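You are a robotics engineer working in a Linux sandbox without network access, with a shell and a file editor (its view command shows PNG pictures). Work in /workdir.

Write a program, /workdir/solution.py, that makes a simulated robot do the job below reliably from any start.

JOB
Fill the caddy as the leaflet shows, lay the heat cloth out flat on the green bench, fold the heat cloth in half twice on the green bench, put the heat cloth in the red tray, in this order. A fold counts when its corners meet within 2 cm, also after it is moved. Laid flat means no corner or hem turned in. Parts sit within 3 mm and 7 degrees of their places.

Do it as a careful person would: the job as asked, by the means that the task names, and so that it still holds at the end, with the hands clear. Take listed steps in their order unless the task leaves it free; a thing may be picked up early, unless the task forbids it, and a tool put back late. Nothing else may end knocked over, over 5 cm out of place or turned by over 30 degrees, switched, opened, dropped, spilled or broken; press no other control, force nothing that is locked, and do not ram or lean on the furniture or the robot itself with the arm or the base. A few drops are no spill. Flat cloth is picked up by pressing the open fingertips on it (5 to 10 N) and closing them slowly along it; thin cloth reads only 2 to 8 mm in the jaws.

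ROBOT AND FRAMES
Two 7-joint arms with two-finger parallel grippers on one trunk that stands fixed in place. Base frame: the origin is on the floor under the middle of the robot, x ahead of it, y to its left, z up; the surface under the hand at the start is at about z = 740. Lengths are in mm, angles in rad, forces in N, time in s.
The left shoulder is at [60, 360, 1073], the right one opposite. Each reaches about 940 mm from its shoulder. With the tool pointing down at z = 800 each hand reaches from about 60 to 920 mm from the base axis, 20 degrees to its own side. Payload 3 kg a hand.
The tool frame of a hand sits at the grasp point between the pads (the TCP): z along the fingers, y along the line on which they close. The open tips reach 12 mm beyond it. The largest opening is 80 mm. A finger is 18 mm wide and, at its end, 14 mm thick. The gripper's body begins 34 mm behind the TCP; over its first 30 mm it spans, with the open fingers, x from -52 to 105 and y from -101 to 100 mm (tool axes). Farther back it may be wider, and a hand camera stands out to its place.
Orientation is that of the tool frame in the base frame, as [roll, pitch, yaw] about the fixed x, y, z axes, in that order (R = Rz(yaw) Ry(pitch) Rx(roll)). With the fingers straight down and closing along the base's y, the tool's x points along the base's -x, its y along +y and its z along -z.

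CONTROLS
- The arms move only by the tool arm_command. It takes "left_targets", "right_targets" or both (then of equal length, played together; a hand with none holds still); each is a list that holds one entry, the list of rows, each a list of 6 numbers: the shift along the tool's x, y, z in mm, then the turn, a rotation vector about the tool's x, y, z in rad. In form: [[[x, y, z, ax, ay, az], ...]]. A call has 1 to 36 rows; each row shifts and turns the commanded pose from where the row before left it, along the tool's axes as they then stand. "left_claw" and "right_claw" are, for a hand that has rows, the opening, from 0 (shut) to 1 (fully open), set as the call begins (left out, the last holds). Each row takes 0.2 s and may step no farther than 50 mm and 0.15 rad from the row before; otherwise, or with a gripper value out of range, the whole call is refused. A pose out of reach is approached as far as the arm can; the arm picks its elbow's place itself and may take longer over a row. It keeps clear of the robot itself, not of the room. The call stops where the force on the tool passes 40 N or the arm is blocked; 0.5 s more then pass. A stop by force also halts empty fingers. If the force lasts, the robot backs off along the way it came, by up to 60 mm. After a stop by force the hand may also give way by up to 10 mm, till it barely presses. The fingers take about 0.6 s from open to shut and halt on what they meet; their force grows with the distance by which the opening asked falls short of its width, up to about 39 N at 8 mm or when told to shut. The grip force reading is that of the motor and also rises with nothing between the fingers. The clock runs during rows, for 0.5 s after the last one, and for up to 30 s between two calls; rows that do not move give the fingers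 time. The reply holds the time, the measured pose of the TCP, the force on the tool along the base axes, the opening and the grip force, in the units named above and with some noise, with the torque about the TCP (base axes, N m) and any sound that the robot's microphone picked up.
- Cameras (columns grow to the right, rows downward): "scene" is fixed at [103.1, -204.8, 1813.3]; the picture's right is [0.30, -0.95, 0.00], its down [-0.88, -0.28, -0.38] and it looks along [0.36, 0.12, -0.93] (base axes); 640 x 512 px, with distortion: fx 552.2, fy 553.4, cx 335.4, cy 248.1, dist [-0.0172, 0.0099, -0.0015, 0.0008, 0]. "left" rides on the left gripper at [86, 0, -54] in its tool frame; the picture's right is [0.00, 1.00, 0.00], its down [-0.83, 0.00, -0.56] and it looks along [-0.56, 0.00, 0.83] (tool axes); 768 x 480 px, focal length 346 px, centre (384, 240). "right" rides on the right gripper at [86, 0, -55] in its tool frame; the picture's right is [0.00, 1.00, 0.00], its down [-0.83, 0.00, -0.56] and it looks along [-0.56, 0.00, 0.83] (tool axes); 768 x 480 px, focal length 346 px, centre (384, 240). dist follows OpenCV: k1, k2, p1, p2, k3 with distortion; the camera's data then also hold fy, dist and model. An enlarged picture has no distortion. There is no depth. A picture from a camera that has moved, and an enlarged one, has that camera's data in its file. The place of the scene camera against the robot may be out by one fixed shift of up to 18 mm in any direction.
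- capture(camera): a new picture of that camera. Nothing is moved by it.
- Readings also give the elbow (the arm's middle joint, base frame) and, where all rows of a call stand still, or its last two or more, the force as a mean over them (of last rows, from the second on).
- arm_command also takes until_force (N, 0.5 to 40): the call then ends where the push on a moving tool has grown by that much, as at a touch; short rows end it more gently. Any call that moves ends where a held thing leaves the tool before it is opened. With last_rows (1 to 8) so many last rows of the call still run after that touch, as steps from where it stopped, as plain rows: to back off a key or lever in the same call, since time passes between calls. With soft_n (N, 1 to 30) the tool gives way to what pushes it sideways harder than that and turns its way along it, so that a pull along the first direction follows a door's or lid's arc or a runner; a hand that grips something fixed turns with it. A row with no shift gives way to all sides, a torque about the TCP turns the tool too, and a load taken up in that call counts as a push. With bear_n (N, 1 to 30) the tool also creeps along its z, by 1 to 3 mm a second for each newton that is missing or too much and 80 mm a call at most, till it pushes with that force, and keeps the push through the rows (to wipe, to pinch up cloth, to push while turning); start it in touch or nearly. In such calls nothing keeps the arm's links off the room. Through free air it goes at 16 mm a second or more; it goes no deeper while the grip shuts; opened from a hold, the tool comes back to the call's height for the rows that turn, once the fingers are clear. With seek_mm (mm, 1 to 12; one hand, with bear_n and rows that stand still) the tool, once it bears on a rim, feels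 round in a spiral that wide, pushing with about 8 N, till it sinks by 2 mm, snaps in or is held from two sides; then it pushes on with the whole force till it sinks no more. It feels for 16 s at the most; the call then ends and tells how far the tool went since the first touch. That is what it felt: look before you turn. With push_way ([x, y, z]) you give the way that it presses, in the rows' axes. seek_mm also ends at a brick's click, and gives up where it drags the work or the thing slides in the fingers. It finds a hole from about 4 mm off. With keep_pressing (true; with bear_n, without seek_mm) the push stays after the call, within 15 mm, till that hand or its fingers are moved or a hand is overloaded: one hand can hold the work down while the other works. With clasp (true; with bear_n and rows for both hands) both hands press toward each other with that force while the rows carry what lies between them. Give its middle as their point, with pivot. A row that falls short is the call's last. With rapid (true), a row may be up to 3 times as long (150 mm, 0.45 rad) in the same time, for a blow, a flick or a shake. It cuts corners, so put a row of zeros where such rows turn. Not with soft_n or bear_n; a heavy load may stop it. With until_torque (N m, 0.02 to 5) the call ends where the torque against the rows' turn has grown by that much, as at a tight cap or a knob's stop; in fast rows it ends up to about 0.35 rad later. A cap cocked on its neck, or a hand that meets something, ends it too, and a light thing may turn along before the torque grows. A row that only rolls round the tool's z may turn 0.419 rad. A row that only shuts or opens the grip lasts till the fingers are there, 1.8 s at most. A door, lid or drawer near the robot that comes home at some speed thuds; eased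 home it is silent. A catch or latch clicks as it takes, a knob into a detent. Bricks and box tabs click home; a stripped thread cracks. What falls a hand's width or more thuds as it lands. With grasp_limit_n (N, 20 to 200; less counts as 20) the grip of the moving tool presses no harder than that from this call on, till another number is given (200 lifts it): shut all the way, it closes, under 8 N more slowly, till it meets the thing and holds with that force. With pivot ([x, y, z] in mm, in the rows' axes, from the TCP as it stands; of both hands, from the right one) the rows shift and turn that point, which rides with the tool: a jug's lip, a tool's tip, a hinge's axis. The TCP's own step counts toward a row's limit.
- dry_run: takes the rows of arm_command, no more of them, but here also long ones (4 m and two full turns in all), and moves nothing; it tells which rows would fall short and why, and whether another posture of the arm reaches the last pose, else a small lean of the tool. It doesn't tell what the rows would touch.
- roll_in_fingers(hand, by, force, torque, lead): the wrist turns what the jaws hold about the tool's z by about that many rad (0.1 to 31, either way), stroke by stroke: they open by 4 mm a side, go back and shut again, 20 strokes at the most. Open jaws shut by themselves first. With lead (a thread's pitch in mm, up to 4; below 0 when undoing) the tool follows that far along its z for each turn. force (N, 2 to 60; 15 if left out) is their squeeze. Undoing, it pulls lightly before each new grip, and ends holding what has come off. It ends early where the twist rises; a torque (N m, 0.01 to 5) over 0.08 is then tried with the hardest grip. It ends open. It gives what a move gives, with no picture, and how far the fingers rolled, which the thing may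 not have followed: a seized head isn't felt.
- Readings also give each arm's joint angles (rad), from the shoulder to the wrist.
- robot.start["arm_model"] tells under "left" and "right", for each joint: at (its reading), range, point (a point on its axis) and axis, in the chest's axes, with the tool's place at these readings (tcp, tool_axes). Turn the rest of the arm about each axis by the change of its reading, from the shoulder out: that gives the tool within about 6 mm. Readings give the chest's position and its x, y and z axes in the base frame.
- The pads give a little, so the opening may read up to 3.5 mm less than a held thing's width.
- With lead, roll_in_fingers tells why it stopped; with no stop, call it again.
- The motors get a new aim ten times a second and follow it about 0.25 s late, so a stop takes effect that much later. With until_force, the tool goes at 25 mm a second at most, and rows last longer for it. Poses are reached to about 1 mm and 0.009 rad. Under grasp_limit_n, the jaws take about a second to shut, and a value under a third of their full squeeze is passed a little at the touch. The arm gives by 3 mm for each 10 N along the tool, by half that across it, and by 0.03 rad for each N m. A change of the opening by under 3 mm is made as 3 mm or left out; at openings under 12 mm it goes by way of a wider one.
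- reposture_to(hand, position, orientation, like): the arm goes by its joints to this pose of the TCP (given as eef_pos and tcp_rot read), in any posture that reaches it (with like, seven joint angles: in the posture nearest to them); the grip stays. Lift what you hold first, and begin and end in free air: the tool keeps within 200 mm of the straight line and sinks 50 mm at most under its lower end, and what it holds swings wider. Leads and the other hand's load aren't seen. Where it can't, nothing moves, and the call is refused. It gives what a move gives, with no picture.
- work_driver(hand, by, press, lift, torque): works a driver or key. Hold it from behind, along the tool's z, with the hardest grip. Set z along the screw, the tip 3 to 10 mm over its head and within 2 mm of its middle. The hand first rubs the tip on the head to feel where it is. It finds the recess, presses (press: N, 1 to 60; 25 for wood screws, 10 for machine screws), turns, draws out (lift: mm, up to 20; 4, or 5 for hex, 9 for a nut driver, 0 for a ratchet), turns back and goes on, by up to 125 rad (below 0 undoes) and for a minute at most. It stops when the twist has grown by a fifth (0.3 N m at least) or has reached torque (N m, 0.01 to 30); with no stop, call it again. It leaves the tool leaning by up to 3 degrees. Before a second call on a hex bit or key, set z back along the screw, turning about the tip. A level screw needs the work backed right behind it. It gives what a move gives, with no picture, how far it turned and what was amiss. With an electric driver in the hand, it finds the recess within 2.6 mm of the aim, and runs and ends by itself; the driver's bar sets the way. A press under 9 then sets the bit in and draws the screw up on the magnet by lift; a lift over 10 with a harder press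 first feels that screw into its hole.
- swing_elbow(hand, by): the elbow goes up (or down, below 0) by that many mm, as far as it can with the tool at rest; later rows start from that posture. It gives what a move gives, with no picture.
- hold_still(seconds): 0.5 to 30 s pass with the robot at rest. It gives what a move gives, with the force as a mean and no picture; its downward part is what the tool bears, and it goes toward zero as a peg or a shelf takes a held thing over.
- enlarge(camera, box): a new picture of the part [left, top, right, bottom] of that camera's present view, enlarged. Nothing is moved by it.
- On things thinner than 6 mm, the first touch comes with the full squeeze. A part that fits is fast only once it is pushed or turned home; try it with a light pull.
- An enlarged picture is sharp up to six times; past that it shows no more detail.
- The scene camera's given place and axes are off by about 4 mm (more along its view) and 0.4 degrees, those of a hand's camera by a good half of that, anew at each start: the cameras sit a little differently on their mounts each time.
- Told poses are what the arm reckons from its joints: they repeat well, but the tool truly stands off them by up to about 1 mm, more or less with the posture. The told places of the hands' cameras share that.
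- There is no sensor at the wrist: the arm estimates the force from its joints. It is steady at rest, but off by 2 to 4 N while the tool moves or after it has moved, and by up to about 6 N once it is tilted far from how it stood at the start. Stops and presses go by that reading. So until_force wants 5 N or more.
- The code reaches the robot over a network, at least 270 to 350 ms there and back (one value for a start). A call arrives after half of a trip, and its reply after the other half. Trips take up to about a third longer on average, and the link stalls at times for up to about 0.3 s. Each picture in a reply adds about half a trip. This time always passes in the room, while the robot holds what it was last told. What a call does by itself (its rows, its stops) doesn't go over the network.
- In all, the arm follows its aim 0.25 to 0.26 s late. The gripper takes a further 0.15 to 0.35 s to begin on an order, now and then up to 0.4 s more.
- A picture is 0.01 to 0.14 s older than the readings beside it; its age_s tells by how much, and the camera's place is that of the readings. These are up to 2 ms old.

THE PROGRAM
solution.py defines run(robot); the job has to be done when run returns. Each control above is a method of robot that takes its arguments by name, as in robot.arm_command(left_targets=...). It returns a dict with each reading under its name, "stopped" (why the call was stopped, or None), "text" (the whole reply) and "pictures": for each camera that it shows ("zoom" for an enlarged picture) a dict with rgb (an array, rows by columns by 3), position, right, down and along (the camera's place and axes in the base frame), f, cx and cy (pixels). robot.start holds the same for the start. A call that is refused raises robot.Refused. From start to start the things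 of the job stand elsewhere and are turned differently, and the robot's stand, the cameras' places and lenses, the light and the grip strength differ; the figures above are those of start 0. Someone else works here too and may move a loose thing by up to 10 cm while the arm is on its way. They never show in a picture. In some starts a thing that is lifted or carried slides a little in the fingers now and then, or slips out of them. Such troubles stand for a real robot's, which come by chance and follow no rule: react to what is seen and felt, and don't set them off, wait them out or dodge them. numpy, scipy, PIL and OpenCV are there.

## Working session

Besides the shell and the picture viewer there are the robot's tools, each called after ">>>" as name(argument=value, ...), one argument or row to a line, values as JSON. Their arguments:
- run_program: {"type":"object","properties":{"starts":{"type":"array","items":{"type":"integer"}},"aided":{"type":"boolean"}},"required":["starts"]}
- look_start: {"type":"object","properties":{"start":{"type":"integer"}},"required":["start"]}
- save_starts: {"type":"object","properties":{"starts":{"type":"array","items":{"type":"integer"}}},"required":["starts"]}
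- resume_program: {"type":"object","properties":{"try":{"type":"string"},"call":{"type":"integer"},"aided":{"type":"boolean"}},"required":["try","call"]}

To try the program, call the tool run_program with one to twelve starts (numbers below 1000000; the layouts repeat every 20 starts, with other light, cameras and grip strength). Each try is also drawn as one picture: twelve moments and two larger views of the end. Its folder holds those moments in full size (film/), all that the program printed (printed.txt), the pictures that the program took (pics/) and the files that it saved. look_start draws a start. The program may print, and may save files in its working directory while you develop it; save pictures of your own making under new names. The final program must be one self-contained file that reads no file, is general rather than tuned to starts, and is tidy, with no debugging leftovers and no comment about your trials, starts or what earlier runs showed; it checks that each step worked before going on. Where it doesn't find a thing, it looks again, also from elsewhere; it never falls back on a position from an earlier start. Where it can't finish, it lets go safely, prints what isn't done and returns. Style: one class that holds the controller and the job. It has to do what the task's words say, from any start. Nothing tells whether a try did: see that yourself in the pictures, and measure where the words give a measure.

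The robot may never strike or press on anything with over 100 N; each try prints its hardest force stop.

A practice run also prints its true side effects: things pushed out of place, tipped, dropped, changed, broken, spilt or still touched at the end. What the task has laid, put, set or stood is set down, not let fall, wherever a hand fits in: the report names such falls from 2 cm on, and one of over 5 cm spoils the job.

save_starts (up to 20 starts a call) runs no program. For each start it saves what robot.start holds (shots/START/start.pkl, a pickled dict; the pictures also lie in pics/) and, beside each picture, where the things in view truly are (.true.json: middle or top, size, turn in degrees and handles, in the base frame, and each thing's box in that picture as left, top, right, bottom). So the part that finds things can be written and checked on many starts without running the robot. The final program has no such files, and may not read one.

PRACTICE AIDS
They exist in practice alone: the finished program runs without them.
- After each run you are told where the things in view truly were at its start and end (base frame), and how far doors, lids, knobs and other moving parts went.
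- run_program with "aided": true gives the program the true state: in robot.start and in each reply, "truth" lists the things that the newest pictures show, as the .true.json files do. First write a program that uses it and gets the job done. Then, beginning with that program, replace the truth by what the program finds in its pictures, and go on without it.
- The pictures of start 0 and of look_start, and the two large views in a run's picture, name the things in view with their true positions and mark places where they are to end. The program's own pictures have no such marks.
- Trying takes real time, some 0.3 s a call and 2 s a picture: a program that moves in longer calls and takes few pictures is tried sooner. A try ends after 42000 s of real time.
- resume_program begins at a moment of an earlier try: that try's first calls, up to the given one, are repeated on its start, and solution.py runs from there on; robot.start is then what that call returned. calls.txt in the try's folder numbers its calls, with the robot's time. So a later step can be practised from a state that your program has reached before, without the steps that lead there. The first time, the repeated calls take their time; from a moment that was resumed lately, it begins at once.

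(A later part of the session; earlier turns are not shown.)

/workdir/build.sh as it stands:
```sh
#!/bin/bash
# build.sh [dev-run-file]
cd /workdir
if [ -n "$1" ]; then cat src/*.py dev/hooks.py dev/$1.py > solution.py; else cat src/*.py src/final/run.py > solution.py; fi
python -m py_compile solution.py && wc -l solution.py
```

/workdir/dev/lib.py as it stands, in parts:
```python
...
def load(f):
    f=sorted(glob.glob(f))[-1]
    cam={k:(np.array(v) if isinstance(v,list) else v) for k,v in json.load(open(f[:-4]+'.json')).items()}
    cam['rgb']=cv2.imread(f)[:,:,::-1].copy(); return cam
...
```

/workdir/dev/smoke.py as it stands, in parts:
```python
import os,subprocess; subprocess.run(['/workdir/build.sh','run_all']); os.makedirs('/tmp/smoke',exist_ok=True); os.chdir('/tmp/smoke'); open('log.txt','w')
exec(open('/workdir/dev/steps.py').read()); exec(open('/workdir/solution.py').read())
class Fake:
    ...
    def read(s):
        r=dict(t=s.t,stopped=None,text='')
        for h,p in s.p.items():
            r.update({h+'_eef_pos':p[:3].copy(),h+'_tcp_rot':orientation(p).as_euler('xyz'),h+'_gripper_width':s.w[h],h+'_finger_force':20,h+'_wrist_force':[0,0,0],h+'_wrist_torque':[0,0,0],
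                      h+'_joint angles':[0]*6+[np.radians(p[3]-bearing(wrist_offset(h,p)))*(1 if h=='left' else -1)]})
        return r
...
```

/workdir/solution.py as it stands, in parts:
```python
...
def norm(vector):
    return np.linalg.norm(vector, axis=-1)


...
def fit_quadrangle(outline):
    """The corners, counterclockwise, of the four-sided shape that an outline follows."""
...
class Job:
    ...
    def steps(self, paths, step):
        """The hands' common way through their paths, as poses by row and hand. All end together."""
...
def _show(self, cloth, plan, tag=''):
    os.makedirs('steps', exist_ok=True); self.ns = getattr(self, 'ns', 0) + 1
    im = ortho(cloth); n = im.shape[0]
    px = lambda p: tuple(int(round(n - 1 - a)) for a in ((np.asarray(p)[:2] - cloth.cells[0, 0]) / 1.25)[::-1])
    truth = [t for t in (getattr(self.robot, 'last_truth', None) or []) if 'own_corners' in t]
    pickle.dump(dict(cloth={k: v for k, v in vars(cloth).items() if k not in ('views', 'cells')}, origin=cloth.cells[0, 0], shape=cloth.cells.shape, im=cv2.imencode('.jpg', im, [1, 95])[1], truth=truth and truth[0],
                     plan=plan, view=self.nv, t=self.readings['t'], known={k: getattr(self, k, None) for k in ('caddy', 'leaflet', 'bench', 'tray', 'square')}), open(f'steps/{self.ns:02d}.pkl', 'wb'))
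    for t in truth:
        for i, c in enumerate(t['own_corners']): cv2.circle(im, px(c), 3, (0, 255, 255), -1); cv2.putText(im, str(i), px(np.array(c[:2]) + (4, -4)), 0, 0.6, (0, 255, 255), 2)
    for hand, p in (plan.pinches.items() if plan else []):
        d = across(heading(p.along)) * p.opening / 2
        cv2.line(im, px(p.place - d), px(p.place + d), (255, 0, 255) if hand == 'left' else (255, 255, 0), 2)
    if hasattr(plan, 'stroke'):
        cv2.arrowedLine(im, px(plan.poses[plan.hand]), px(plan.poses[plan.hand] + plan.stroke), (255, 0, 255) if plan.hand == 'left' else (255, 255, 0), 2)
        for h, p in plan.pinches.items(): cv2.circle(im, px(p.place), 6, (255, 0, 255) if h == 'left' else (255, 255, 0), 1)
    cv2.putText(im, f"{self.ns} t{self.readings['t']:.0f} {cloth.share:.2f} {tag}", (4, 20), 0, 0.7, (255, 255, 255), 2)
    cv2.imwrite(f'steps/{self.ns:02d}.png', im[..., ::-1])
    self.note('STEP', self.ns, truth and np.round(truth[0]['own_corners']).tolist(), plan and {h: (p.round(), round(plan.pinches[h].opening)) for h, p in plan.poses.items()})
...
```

```bash
cd /workdir && cat src/50_caddy.py
```

```text
    # ------------------------------------------------------------ filling the caddy

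    def survey(self, shift=0.0):
        """Views of the whole work area, with the bench, the leaflet, the tray and the caddy found in them."""
        views = [self.look_from((x - shift / 2, y + shift), 1230, pitch) for x, y, pitch in (
            (450, -20, 34), (450, 250, 34), (450, 520, 34), (570, 540, 15), (570, 300, 15), (570, 60, 15))]
        self.cameras['left'].cast = colour_cast(views)
        for view in views:
            view.cast = self.cameras['left'].cast
        self.bench = find_bench(views)
        self.leaflet = find_leaflet(views, self.bench)
        self.tray = find_tray(views, self.bench)
        self.caddy, _ = find_caddy(views, self.bench, (220, -250), (900, 720))
        cells = grid((200, -300), (900, 700), 10).reshape(-1, 2)
        self.covered = cells[blend(views, 'bench', at(cells, BENCH))[0] < 0.3]
        return views

    def calibrate_camera(self):
        """Use the caddy as a target, to learn how the left camera truly sits on its mount."""
        views = []
        for yaw, side, height in ((0, -90, 1040), (0, 50, 930), (-90, 0, 930), (-180, 0, 930)):
            self.reach('left', tool_pose(placed((-25, side), (*self.caddy[:2], yaw)), height, yaw), 930, opening=80)
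            views.append(self.look('left', at(self.caddy, CADDY_TOP), 90))
        fit = calibrate(views, self.caddy)
        if fit is None:
            return None
        self.cameras['left'].error, self.caddy = fit
        return dot_colours(views, self.caddy)

    def room_at(self, cells):
        """How far places are from the caddy, the leaflet and the tray."""
        return np.min([gap(box(self.caddy, np.negative(CADDY_HALF), CADDY_HALF), cells),
                       gap(box(self.leaflet, (0, -210), (193, 210)), cells),
                       gap(box(self.tray, (-115, -115), (115, 115)), cells)], 0)

    def find_loose(self, views, names):
        """Find the named parts where they stand on the bench."""
        cells = grid((200, -400), (900, 720), 2.5).reshape(-1, 2)
        cells = cells[(gap(self.bench, cells) < 0) & (self.room_at(cells) > 8)]
        for view in views:
            mount(view, self.cameras['left'].error)
        self.loose = [Record(name=name, pose=pose, sure=score > 0.5) for name in dict.fromkeys(names)
                      for pose, score in find_parts(views, name, cells, names.count(name)) if score > 0.28]

    def hole_pose(self, hole):
        return np.append(placed(hole, self.caddy), self.caddy[2])

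    def fill_caddy(self):
        """Tubes by the dots at their holes, then the candles, the block and the glue."""
        for shift in (0, 50, -50):
            views = self.survey(shift)
            colours = self.calibrate_camera()
            if colours:
                break
        else:
            raise Unfinished('the caddy was not found')
        places = dict(zip(colours, TUBE_HOLES))
        waiting = [Record(name=name, hole=hole, step=step, failures=0) for name, hole, step in zip(
            TUBE_COLOURS + ('candle', 'candle', 'block', 'glue'),
            [places[colour] for colour in TUBE_COLOURS] + CANDLE_HOLES + [BLOCK_HOLE, GLUE_HOLE],
            (1, 1, 1, 1, 2, 2, 3, 4))]
        self.find_loose(views, [slot.name for slot in waiting])
        while waiting:
            slot = min(waiting, key=lambda slot: (slot.step, slot.failures // 3))
            if self.seat_part(slot):
                waiting.remove(slot)
                self.seated.append(slot)
                waiting = waiting or self.empty_slots()
                if len(self.loose) >= len(waiting):
                    continue
            slot.failures += 1
            if slot.failures > 8:
                raise Unfinished(f'the {slot.name} part could not be put in the caddy')
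            views = self.survey(40 * (slot.failures % 3 - 1))
            self.find_loose(views, [slot.name for slot in waiting])
            if slot in waiting and not any(part.sure for part in self.loose if part.name == slot.name):
                self.right_part(views, slot.name)

    def empty_slots(self):
        """Look down on the caddy, and give back the slots in which no part shows."""
        self.loose, empty = [], self.seated
        for shift in ((0, 0), (-50, 40), (-50, -40)):
            views = [self.look_from(self.caddy[:2] + shift, 1200, target=at(self.caddy, CADDY_TOP + 50), half=110)]
            empty = [slot for slot in empty if top_shows(views, slot.name, self.hole_pose(slot.hole), HOLE_FLOOR) < 0.3]
            if not empty:
                break
        self.seated = [slot for slot in self.seated if slot not in empty]
        return empty

    def seat_part(self, slot):
        """Take a part to its hole, by way of a free spot on the bench if one grip will not do."""
        parts = [part for part in self.loose if part.name == slot.name]
        if not parts:
            return False
        part = max(parts, key=lambda part: (
            part.sure, clearance(tool_pose(part.pose, 810), 30, self.obstacles(part))[0]))
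        plan = self.plan_transfer(part, self.hole_pose(slot.hole), HOLE_FLOOR)
        if plan is None and self.move_aside(part):
            plan = self.plan_transfer(part, self.hole_pose(slot.hole), HOLE_FLOOR)
        if not (plan and self.pick_part(part, plan)):
            return False
        if self.insert_part(part, plan, slot.hole):
            return True
        if self.holds(part):
            self.set_down(part, plan.place[4])
        return False

    def free_spot(self):
        """A pose on the bench, in easy reach and clear of everything, turned as the caddy is."""
        cells = grid((250, -200), (750, 700), 20).reshape(-1, 2)
        cells = cells[np.abs(norm(cells - SHOULDERS['left'][:2]) - 480) < 100]
        room = np.minimum(KDTree(np.vstack([self.obstacles()[:, :2], self.covered])).query(cells)[0],
                          -gap(self.bench, cells))
        return np.append(cells[(np.minimum(room, 140) - 0.05 * norm(cells - self.caddy[:2])).argmax()], self.caddy[2])

    def plan_transfer(self, part, goal, floor):
        """The best way to take a part to a goal that the arm can follow, or None."""
        for plan in plan_transfers(part.name, part.pose, goal, floor, self.obstacles(part)):
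            path = np.vstack([self.way('left', self.pose('left'), plan.pick, 930),
                              self.way('left', plan.pick, plan.place, plan.carry)])
            if self.can_follow({'left': path}):
                return plan
        return None

    def move_aside(self, part):
        """Stand a part on a free spot."""
        plan = self.plan_transfer(part, self.free_spot(), BENCH)
        return bool(plan) and self.pick_part(part, plan) and self.set_down(part, plan.place[4])

    def pick_part(self, part, plan):
        """Look closely at a standing part and grip it."""
        kind = PARTS[part.name]
        above = raised(plan.pick, max(895, BENCH + kind.height + 65))
        for stand in (above, within_reach('left', above[None] + (0, 0, 30, np.sign(-40 - above[3]) * 50, 0, 0))[0]):
            self.reach('left', stand, 930, 2 * kind.radius + 14)
            pose, sure = fit_part(self.look('left', at(part.pose, BENCH + kind.height / 2), 70), part.name, part.pose)
            self.note('fit', part.name, pose, sure)
            if sure > 0.52:
                yaw = plan.pick[3] + (wrap(pose[2] - plan.pick[3], 90) if kind.square else 0)
                grip = tool_pose(pose[:2] + heading(yaw) * plan.shift, plan.pick[2], yaw, plan.pick[4])
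                return self.move({'left': raised(grip, above[2] - 10)}) and self.take(part, grip, at(pose, BENCH))
        return False

    def take(self, part, grip, foot):
        """Come down on a part and grip it. Notes where its foot then is in the tool's frame."""
        opening = self.width('left')
        if not self.move({'left': grip}, step=22, rest=1):
            return False
        self.grip(['left'], 0)
        if not self.holds(part):
            self.grip(['left'], opening)
            return False
        tcp, turn = self.tool('left')
        part.foot = turn.inv().apply(foot - tcp) * (1, 0, 1)
        self.loose = [other for other in self.loose if other is not part]
        return True

    def holds(self, part):
        return abs(self.width('left') - 2 * PARTS[part.name].radius + 1) < 3

    def foot(self, part):
        """Where the foot of the held part is."""
        tcp, turn = self.tool('left')
        return tcp + turn.apply(part.foot)

    def carry(self, part, place, height, pose):
        """Bring the held part over a place. False if it is no longer in the fingers."""
        goal = pose_with(part.foot, at(place, height), pose)
        self.travel('left', goal, goal[2] - height + CARRY)
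        return self.holds(part)

    def lower(self, part, place, height, pose):
        """Lower the foot of the held part toward a place and height, till it touches."""
        self.move({'left': pose_with(part.foot, at(place, height), pose)}, step=5, until_force=6)
        self.note('depth', self.foot(part)[2], self.force('left'), self.width('left'))

    def let_go(self):
        self.grip(['left'], self.width('left') + 5)
        self.move({'left': raised(self.pose('left'), 930)}, step=22)

    def set_down(self, part, pitch, upright=True):
        """Put the held part on a free spot of the bench, with the hand at a pitch."""
        spot, now = self.free_spot(), self.pose('left')
        height = pose_with(part.foot, at(spot, BENCH), tool_pose(spot, 0, 0, pitch))[2]
        poses, room, cost = grip_options(part.name, spot, height, pitch, 0, 40, self.obstacles())
        cost = cost - np.minimum(room, 30) + 0.01 * np.abs(poses[:, 3] - (now[3] if upright else -40))
        for pose in poses[np.argsort(cost)[:np.sum(room > 8)]][::1 if PARTS[part.name].square else 4]:
            if self.can_follow({'left': self.way('left', now, pose, height - BENCH + CARRY)}):
                break
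        else:
            raise Unfinished(f'there is no place to set the {part.name} part down')
        if not self.carry(part, spot, BENCH + 30, pose):
            return False
        self.lower(part, spot, BENCH - 10, pose)
        part.pose, part.sure = np.append(self.foot(part)[:2], spot[2]), True
        self.let_go()
        if upright:
            self.loose.append(part)
        return True

    def right_part(self, views, name):
        """Look for a part that lies on the bench, and stand it up."""
        doubtful = [part for part in self.loose if part.name == name]
        self.loose = [part for part in self.loose if part.name != name]
        cells = grid((200, -250), (900, 720), 3)
        allowed = (gap(self.bench, cells) < 10) & (self.room_at(cells) > 3) & ~heap(views, cells)
        for part in self.loose:
            allowed &= (norm(cells - part.pose[:2]) > 25) | (not part.sure)
        for _ in range(3):
            part = Record(name=name, pose=find_lying(views, name, cells, allowed)[0])
            allowed &= norm(cells - part.pose[:2]) > 45
            for _ in range(3):
                part.pose = self.inspect_lying(name, part.pose)
                if part.pose is None:
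                    break
                if self.handle_lying(part):
                    return
        self.loose += doubtful

    def inspect_lying(self, name, rough):
        """The pose of a lying part from close above, or None if it is not there."""
        yaw = bearing(rough[:2] - SHOULDERS['left'][:2])
        view = self.look_from(rough, 1100, yaw=yaw, target=at(rough, BENCH), half=110)
        cells = grid(rough[:2] - 100, rough[:2] + 100, 1.5)
        pose, score = find_lying([view], name, cells, (self.room_at(cells) > 3) & ~heap([view], cells))
        self.note('lying', name, pose, score)
        return top_forward(view, name, pose) if score > 0.45 else None

    def handle_lying(self, part):
        """Stand a lying part up (then True), or else make room around it."""
        for plan in plan_rightings(part.name, part.pose, self.obstacles()):
            if self.can_follow({'left': self.way('left', self.pose('left'), plan.pick, 960)}):
                self.note('righting', plan)
                self.reach('left', raised(plan.pick, 900), 960, 2 * PARTS[part.name].radius + 16)
                return (self.take(part, plan.pick, plan.foot) and self.set_down(part, plan.pitch, plan.upright)
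                        and plan.upright)
        near = [other for other in self.loose if norm(other.pose[:2] - part.pose[:2]) < 150]
        if near:
            self.move_aside(min(near, key=lambda other: norm(other.pose[:2] - part.pose[:2])))
        return False

    def refit_caddy(self, part):
        """Measure the caddy again, with a part in the hand. False if it was not where it had been."""
        def view_of(half):
            view = self.look('left', at(self.caddy, CADDY_TOP), half)
            hide(view, self.foot(part) + list(product((-17, 17), (-17, 17), (-15, PARTS[part.name].height))))
            return view

        view = view_of(100)
        for slot in self.seated:
            hide(view, part_points(slot.name, self.hole_pose(slot.hole), HOLE_FLOOR))
        pose, share = fit_outline([view], caddy_outline, self.caddy, (6, 4, 2, 1.2), True)
        self.note('caddy', pose - self.caddy, share)
        if share > 0.55:
            self.caddy = pose
            return True
        self.move({'left': within_reach('left', raised([self.pose('left')], 1120))}, rest=1)
        self.caddy, _ = find_caddy([view_of(500)], self.bench, self.caddy[:2] - 240, self.caddy[:2] + 240)
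        return False

    def insert_part(self, part, plan, hole):
        """Carry the held part over its hole, aim, and lower it till it stands in it."""
        planned = self.caddy[2]
        for _ in range(3):
            back = heading(plan.place[3]) * min(plan.place[4], 0) * 4  # keeps the caddy in view
            if not self.carry(part, self.hole_pose(hole)[:2] + back, CARRY, plan.place):
                return False
            if self.refit_caddy(part):
                break
        else:
            return False
        pose = plan.place + (0, 0, 0, wrap(self.caddy[2] - planned), 0, 0)
        place = self.hole_pose(hole)
        if not (self.move({'left': [pose_with(part.foot, at(place, height), pose)
                                    for height in (CARRY, CADDY_TOP + 30)]}, step=22)
                and self.move({'left': pose_with(part.foot, at(place, CADDY_TOP + 18), pose)}, step=6, rest=1)):
            return False
        for seek in (3, 6, 0):
            self.lower(part, place, HOLE_FLOOR + (plan.drop or -5), pose)
            held = self.holds(part)
            if not held or self.foot(part)[2] < CADDY_TOP - 6:
                self.let_go()
                return held or self.is_seated(part.name, hole)
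            if seek:
                down = orientation(pose).inv().apply(-UP).tolist()
                self.grip(['left'], 0, rows=3, bear_n=8, seek_mm=seek, push_way=down)
                place = self.foot(part)
        return False

    def is_seated(self, name, hole):
        """Whether the hand's camera, from where it is, shows the part standing on the hole's floor."""
        pose = self.hole_pose(hole)
        view = self.look('left', at(pose, HOLE_FLOOR + PARTS[name].height / 2), 80)
        fit, sure = fit_part(view, name, pose, HOLE_FLOOR)
        self.note('seated', name, fit - pose, sure)
        return sure > 0.45 and norm(fit[:2] - pose[:2]) < 3
```

```bash
cd /workdir && cat src/10_vision.py | sed -n 1,260p
```

```text
"""Fill the stringer caddy, spread the heat cloth, fold it twice and put it in the red tray.

Lengths are in mm and angles in degrees, in the robot's base frame, unless said otherwise.
"""
from contextlib import suppress
from itertools import combinations, product
from types import SimpleNamespace as Record

import cv2
import numpy as np
from scipy.ndimage import binary_fill_holes, map_coordinates, minimum_filter1d
from scipy.optimize import least_squares
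from scipy.spatial import KDTree
from scipy.spatial.transform import Rotation

BENCH = 740.0
UP = np.array([0.0, 0.0, 1.0])

# The caddy in its own frame: x along the rows, y toward the row of tubes.
CADDY_HALF = (85.0, 55.0)
CADDY_TOP = BENCH + 34
HOLE_FLOOR = BENCH + 8
TUBE_HOLES = [(-63.0, 28.0), (-21.0, 28.0), (21.0, 28.0), (63.0, 28.0)]
DOTS = [(x, 7.0) for x, _ in TUBE_HOLES]
CANDLE_HOLES = [(-60.0, -28.0), (-20.0, -28.0)]
BLOCK_HOLE = (19.0, -28.0)
GLUE_HOLE = (60.0, -28.0)
HOLE_RADII = [11.9] * 4 + [9.7, 9.7, 14.0, 14.9]
TUBE_COLOURS = ('red', 'black', 'blue', 'green')

# Per kind of part: the band of heights that shows its colour, and the heights to grip it at.
TUBE = Record(radius=11.1, height=114.0, band=(101.5, 113.2), grips=(90, 100, 108), square=False)
PARTS = {
    **{colour: TUBE for colour in TUBE_COLOURS},
    'candle': Record(radius=9.0, height=85.0, band=(0.0, 74.8), grips=(58, 65, 72), square=False),
    'block': Record(radius=12.8, height=50.0, band=(0.3, 49.6), grips=(43, 46, 50), square=True),
    'glue': Record(radius=13.8, height=88.0, band=(0.0, 62.0), grips=(57, 61, 65), square=False),
}

# Ranges of log(red/green), log(blue/green) and log(green), each relative to the bench's own.
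COLOURS = {
    'red': ((0.7, 9), (-0.17, 0.5), (-9, 9)),
    'black': ((0.02, 0.4), (0.05, 0.48), (-9, -0.15)),
    'blue': ((-0.5, 0.15), (0.48, 9), (-9, 9)),
    'green': ((-9, 0.02), (-9, -0.27), (-9, 9)),
    'candle': ((0.06, 0.36), (0.01, 0.38), (-0.6, 9)),
    'block': ((0.14, 0.45), (-0.25, 0.2), (-0.85, 9)),
    'glue': ((-9, -0.05), (0.38, 9), (-9, 9)),
    'wood': ((0.35, 0.75), (-0.42, -0.07), (-0.4, 9)),
    'paper': ((0.12, 0.38), (0.0, 0.28), (-0.45, 9)),
    'cloth': ((0.14, 0.62), (-0.35, 0.3), (-9, 9)),
    'bench': ((-0.22, 0.1), (-0.15, 0.27), (-9, 9)),
}


# ---------------------------------------------------------------- geometry

def heading(angle):
    """Level unit vector(s) at the given angle from the x axis."""
    a = np.radians(angle)
    return np.stack([np.cos(a), np.sin(a)], -1)


def bearing(vector):
    return np.degrees(np.arctan2(vector[1], vector[0]))


def wrap(angle, period=360):
    return (angle + period / 2) % period - period / 2


def norm(vector):
    return np.linalg.norm(vector, axis=-1)


def unit(vector):
    return vector / np.maximum(norm(vector), 1e-9)[..., None]


def across(vector):
    """The level vector turned a quarter turn to the left."""
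    return np.stack([-vector[..., 1], vector[..., 0]], -1)


def turned(points, angle):
    points = np.asarray(points, float)
    cos, sin = heading(angle)
    return points * cos + across(points) * sin


def placed(points, pose):
    """Points of a thing's own frame in the base frame, for its pose (x, y, angle)."""
    return turned(points, pose[2]) + np.asarray(pose[:2])


def at(points, height):
    points = np.asarray(points, float)[..., :2]
    return np.concatenate([points, np.broadcast_to(height, points.shape[:-1])[..., None]], -1)


def ring(radius, count=32, square=False):
    """Points on a circle or on a square (radius: a half side or two), and their outward normals."""
    if not square:
        normals = heading(np.arange(count) * 360 / count)
        return normals * radius, normals
    normals = np.repeat(heading(np.arange(4) * 90), count // 4, 0)
    along = np.tile(np.linspace(-0.85, 0.85, count // 4), 4)[:, None]
    return (normals + across(normals) * along) * radius, normals


def box(pose, low, high):
    """The corners of a rectangle that is given in a pose's own frame."""
    return placed([low, (high[0], low[1]), high, (low[0], high[1])], pose)


def gap(corners, points):
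    """How far points lie outside a convex polygon, by its sides; negative inside."""
    normals = unit(across(np.roll(corners, -1, 0) - corners))
    normals *= np.sign(((corners - corners.mean(0)) * normals).sum(1))[:, None]
    return (points[..., :2] @ normals.T - (corners * normals).sum(1)).max(-1)


def grid(low, high, step):
    xs, ys = np.arange(low[0], high[0], step), np.arange(low[1], high[1], step)
    return np.stack(np.meshgrid(xs, ys, indexing='ij'), -1).astype(float)


# ---------------------------------------------------------------- pictures

def tints(rgb):
    """Per pixel: log(red/green), log(blue/green) and log(green)."""
    log = np.log(cv2.GaussianBlur(rgb, (0, 0), 0.8) + 6)
    return np.dstack([log[..., 0] - log[..., 1], log[..., 2] - log[..., 1], log[..., 1]])


def make_view(picture, tool, opening):
    """A picture with its camera, and a mask of the pixels that the hand's own fingers leave free."""
    rgb = picture['rgb'].astype(np.float32)
    axes = np.stack([picture['right'], picture['down'], picture['along']], 1).astype(float)
    view = Record(rgb=rgb, tints=tints(rgb), told=(np.array(picture['position'], float), axes),
                  focal=picture['f'], centre=np.array([picture['cx'], picture['cy']]) - 0.5,
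                  free=np.ones(rgb.shape[:2], np.float32), cast=None, maps={})
    mount(view, np.zeros(6))
    section = [(-3, 15), (17, 15), (17, -7), (29, -23), (29, -40), (8, -40), (-3, -7)]
    for side in (-1, 1):
        finger = [(x, side * (opening / 2 + y), z) for x in (-13, 13) for y, z in section]
        hide(view, tool[0] + tool[1].apply(finger))
    return view


def hide(view, points):
    """Leave the part of a picture that a convex thing covers out of all measuring."""
    if ((points - view.position) @ view.axes[:, 2]).min() > 5:
        cv2.fillConvexPoly(view.free, cv2.convexHull(project(view, points).astype(np.int32)), 0)


def mount(view, error):
    """Set the camera's place from the told one and its mounting error (shift in mm, turn in rad)."""
    position, axes = view.told
    view.position = position + axes @ error[:3]
    view.axes = axes @ Rotation.from_rotvec(error[3:]).as_matrix()


def project(view, points):
    local = (points - view.position) @ view.axes
    return view.centre + view.focal * local[..., :2] / np.maximum(local[..., 2:], 1.0)


def unproject(view, pixels, height):
    """Where the rays through the pixels meet the level plane at that height."""
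    rays = at((pixels - view.centre) / view.focal, 1.0) @ view.axes.T
    reach = (height - view.position[2]) / np.minimum(rays[..., 2], -1e-3)
    return view.position[:2] + rays[..., :2] * reach[..., None]


def sample(view, image, points):
    """The image's values at points of the room; zero outside the picture."""
    pixels = project(view, points).astype(np.float32).reshape(-1, 2)
    padded = np.concatenate([pixels, np.zeros((-len(pixels) % 1024, 2), np.float32)])
    values = cv2.remap(image, padded.reshape(-1, 1024, 2), None, cv2.INTER_LINEAR)
    return values.reshape(len(padded), -1)[:len(pixels)].reshape(points.shape[:-1] + image.shape[2:])


def colour_cast(views):
    """The tints of the bench, which fills most of the work area, where it mirrors the sky least."""
    area = at(grid((380, -250), (700, 500), 6), BENCH)
    seen = np.concatenate([sample(v, v.tints, area)[sample(v, v.free, area) > 0.99] for v in views])
    rough = np.median(seen[seen[:, 0] < np.percentile(seen[:, 0], 40)], 0)
    seen = seen[(np.abs(seen - rough) < (0.15, 0.3, 9)).all(1)]
    return np.median(seen[seen[:, 1] < np.percentile(seen[:, 1], 30)], 0)


def coloured(view, name):
    """Per pixel, from 0 to 1, how well it has the named colour."""
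    if name not in view.maps:
        low, high = np.array(COLOURS[name]).T
        relative = view.tints - view.cast
        inside = np.minimum(relative - low, high - relative) / (0.06, 0.06, 0.2) + 0.5
        glare = (view.rgb[..., :2].min(-1) > 249) * (name in ('block', 'candle', 'cloth', 'paper'))
        view.maps[name] = np.clip(inside.min(-1), glare, 1).astype(np.float32)
    return view.maps[name]


def blend(views, name, points):
    """The mean match with a colour at the points over the views, and how many views see them."""
    seen = [sample(v, v.free, points) for v in views]
    total = sum(sample(v, coloured(v, name), points) * s for v, s in zip(views, seen))
    return total / np.maximum(sum(seen), 0.5), sum(seen)


def grown(mask, radius):
    """A mask grown by a radius in cells, or shrunk where that is negative."""
    if radius < 0:
        return ~grown(~mask, -radius)
    return cv2.distanceTransform(np.uint8(~mask), cv2.DIST_L2, cv2.DIST_MASK_PRECISE) <= radius


def opened(mask, radius):
    return grown(grown(mask, -radius), radius)


def largest(mask):
    """The largest connected part of a mask."""
    count, labels, stats, _ = cv2.connectedComponentsWithStats(np.uint8(mask))
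    return labels == 1 + stats[1:, cv2.CC_STAT_AREA].argmax() if count > 1 else mask


def match_pattern(cells, maps, pattern, angles):
    """The pose at which a level pattern best fits maps of the cells, and that fit from 0 to 1.

    For points of its own frame, the pattern gives one set of weights, for or against, for each map.
    """
    step = cells[1, 0, 0] - cells[0, 0, 0]
    count = int(230 / step)
    patch = grid((-count, -count), (count + 1, count + 1), 1) * step
    best = (None, -1.0)
    for angle in angles:
        scores = 1
        for values, weights in zip(maps, pattern(turned(patch, -angle))):
            kernel = (weights / np.abs(weights).sum()).astype(np.float32)
            scores *= 0.5 + cv2.filter2D(np.float32(values - 0.5), -1, kernel, borderType=cv2.BORDER_CONSTANT)
        if scores.max() > best[1]:
            best = (np.append(cells.reshape(-1, 2)[scores.argmax()], angle), float(scores.max()))
    return best


def match_colour(views, name, heights, weights, cells, angles, bench):
    """The pose on the bench at which a level pattern of weights best fits a colour seen at all heights."""
    blends = [blend(views, name, at(cells, height)) for height in heights]
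    colour = np.min([np.where(seen > 0.5, match, 0.5) for match, seen in blends], 0) * (gap(bench, cells) < -10)
    return match_pattern(cells, [colour], lambda points: [weights(points)], angles)[0]


def find_edges(view, points, normals, reach, darker=False):
    """Along each level normal, the offset of the strongest edge within reach, and its strength."""
    pixel = np.median(norm(points - view.position)) / view.focal
    step = max(pixel / 2, reach / 24)
    offsets = np.arange(-int(reach / step) - 3, int(reach / step) + 4) * step
    line = points[:, None] + at(normals, 0.0)[:, None] * offsets[:, None]
    colours = cv2.GaussianBlur(sample(view, view.rgb, line), (0, 1), 1.5)
```

```bash
cd /workdir && grep -h aligned runs/0[4-7]*/log.txt | sort | uniq -c | head; sed -n '/^def find_bench/,/^def caddy_outline/p' src/10_vision.py; cat dev/ed.py
```

```text
      1 [420] aligned left [0.21 0.54]
      1 [420] aligned left [0.22 0.57]
def find_bench(views):
    """The corners of the part of the green bench that the views show."""
    cells = grid((150, -800), (1150, 800), 5)
    green = opened(blend(views, 'bench', at(cells, BENCH))[0] > 0.6, 4)
    top = cells[green & largest(grown(green, 6))].astype(np.float32)
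    return cv2.boxPoints(cv2.minAreaRect(top)).astype(float)


def heap(views, cells):
    """The cells that the cloth covers: its colour, over more room than any part takes."""
    step = cells[1, 0, 0] - cells[0, 0, 0]
    return grown(opened(blend(views, 'cloth', at(cells, BENCH + 10))[0] > 0.5, 24 / step), 12 / step)
def edit(p, *pairs):
    p='/workdir/'+(p if '/' in p else 'src/'+p); s=open(p).read()
    for a,b in pairs:
        assert s.count(a)==1,(p,a,s.count(a)); s=s.replace(a,b)
    open(p,'w').write(s)
def between(p, a, b, new):
    p='/workdir/'+(p if '/' in p else 'src/'+p); s=open(p).read(); i=s.index(a); j=s.index(b,i+1) if b else len(s)
    open(p,'w').write(s[:i]+new+s[j:])
```

```bash
cd /workdir && cat dev/steps.py dev/smoke.py && ./build.sh run_all && cat > /tmp/b.py <<'E'
import sys,glob,pickle; sys.path[:0]=['/workdir','/workdir/dev']
from solution import *
exec(open('/workdir/dev/steps.py').read())
for f in sorted(glob.glob('/workdir/runs/043*/steps/*.pkl')):
    d=pickle.load(open(f,'rb'))
    if not d['truth'] or d['cloth']['share']<1.0: continue
    c=np.array(d['truth']['own_corners'])[:,:2]; q=fit_quadrangle(d['cloth']['outline'])
    e=np.array([q[norm(q-p).argmin()]-p for p in c])
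    v=pickle.load(open(f.replace('steps','views')[:-6]+'%03d.pkl'%d['view'],'rb'))
    if norm(e).max()<12: print(f[14:27],f[-6:-4],v['hand'],e.mean(0).round(1),norm(e).round())
E
python /tmp/b.py
```

```text
exec(open('/workdir/dev/V.py').read().split("if __name__")[0])
def sload(f):
    d=pickle.load(open(f,'rb')); c=Record(**d['cloth']); n=d['shape']
    c.cells=d['origin']+np.stack(np.meshgrid(np.arange(n[0]),np.arange(n[1]),indexing='ij'),-1)*1.25
    c.im=cv2.imdecode(d['im'],1); c.d=d
    c.px=lambda p: tuple(int(round(n[0]-1-a)) for a in ((np.asarray(p)[:2]-d['origin'])/1.25)[::-1])
    return c
import os,subprocess; subprocess.run(['/workdir/build.sh','run_all']); os.makedirs('/tmp/smoke',exist_ok=True); os.chdir('/tmp/smoke'); open('log.txt','w')
exec(open('/workdir/dev/steps.py').read()); exec(open('/workdir/solution.py').read())
class Fake:
    Refused=KeyError; start={}
    def __init__(s): s.p={h:PARKED[h].copy() for h in PARKED}; s.w={h:80 for h in PARKED}; s.t=0
    def read(s):
        r=dict(t=s.t,stopped=None,text='')
        for h,p in s.p.items():
            r.update({h+'_eef_pos':p[:3].copy(),h+'_tcp_rot':orientation(p).as_euler('xyz'),h+'_gripper_width':s.w[h],h+'_finger_force':20,h+'_wrist_force':[0,0,0],h+'_wrist_torque':[0,0,0],
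                      h+'_joint angles':[0]*6+[np.radians(p[3]-bearing(wrist_offset(h,p)))*(1 if h=='left' else -1)]})
        return r
    def arm_command(s,**k):
        for h in s.p:
            rows=k.get(h+'_targets',[[]])[0]; assert len(rows)<=36
            for r in rows:
                r=np.array(r); assert norm(r[:3])<=50 and norm(r[3:])<=0.15,r
                R=orientation(s.p[h]); e=(R*Rotation.from_rotvec(r[3:])*DOWN.inv()).as_euler('ZYX',degrees=True); e[0]=s.p[h][3]+wrap(e[0]-s.p[h][3]); s.p[h]=np.r_[s.p[h][:3]+R.apply(r[:3]),e]
            if h+'_claw' in k: s.w[h]=max(k[h+'_claw']*80,6)
            s.t+=0.2*len(rows)
        return s.read()
    def dry_run(s,**k): return dict(text='every row is in reach')
def fake_job(run):
    job=Job.__new__(Job); job.robot=Fake(); job.readings=job.robot.read(); vars(job).update(pickle.load(open(f'/workdir/runs/{run}/state.pkl','rb'))); return job
def rect(pose,a,b):
    cells=grid(np.array(pose[:2])-260,np.array(pose[:2])+260,1.25); mask=gap(box(pose,(-a/2,-b/2),(a/2,b/2)),cells)<0
    return Record(cells=cells,mask=mask,heights=np.float32(mask*1.5),outline=outline_of(mask,cells),centre=np.array(pose[:2]),share=a*b/330**2)
Job.show=lambda s,c,p,t='': s.note(t,p and {h:q.round() for h,q in p.poses.items()})
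if __name__=='__main__':
  for run in sys.argv[1:]:
    job=fake_job(run); job.square,room=work_square(job.free_room,job.obstacles()); t=time.time()
    job.loose=[]; job.square,room=work_square(job.free_room,job.obstacles())
    if room<32: job.see_tray=lambda: None; job.slide_tray(placed((0,-90),job.tray)); job.tray[1]-=90; job.square,room=work_square(job.free_room,job.obstacles())
    p=job.fold(rect(job.square,330,330),1); p2=job.fold(rect(p,165,330),2) if p is not None else None; ok=p2 is not None and job.stow(rect(p2,165,165),p2[2]); print(run,job.square,room.round(),p,p2,ok,job.tray.round(),round(time.time()-t,1))
1933 solution.py
043_start115/ 07 left [ 1.  -1.8] [4. 8. 3. 3.]
043_start115/ 08 left [ 1.  -1.8] [4. 8. 3. 3.]
043_start116/ 02 left [-0.6 -1.7] [2. 4. 1. 1.]
043_start116/ 03 left [-0.6 -1.7] [2. 4. 1. 1.]
043_start122/ 06 left [-3.2 -2.1] [6. 5. 2. 4.]
043_start122/ 07 left [-3.2 -2.1] [6. 5. 2. 4.]
043_start125/ 03 left [0.1 0. ] [4. 9. 4. 3.]
043_start125/ 04 left [-0.1 -0.1] [4. 9. 4. 3.]
043_start125/ 05 left [1. 1.] [4. 7. 4. 3.]
043_start125/ 06 left [1. 1.] [4. 7. 4. 3.]
```

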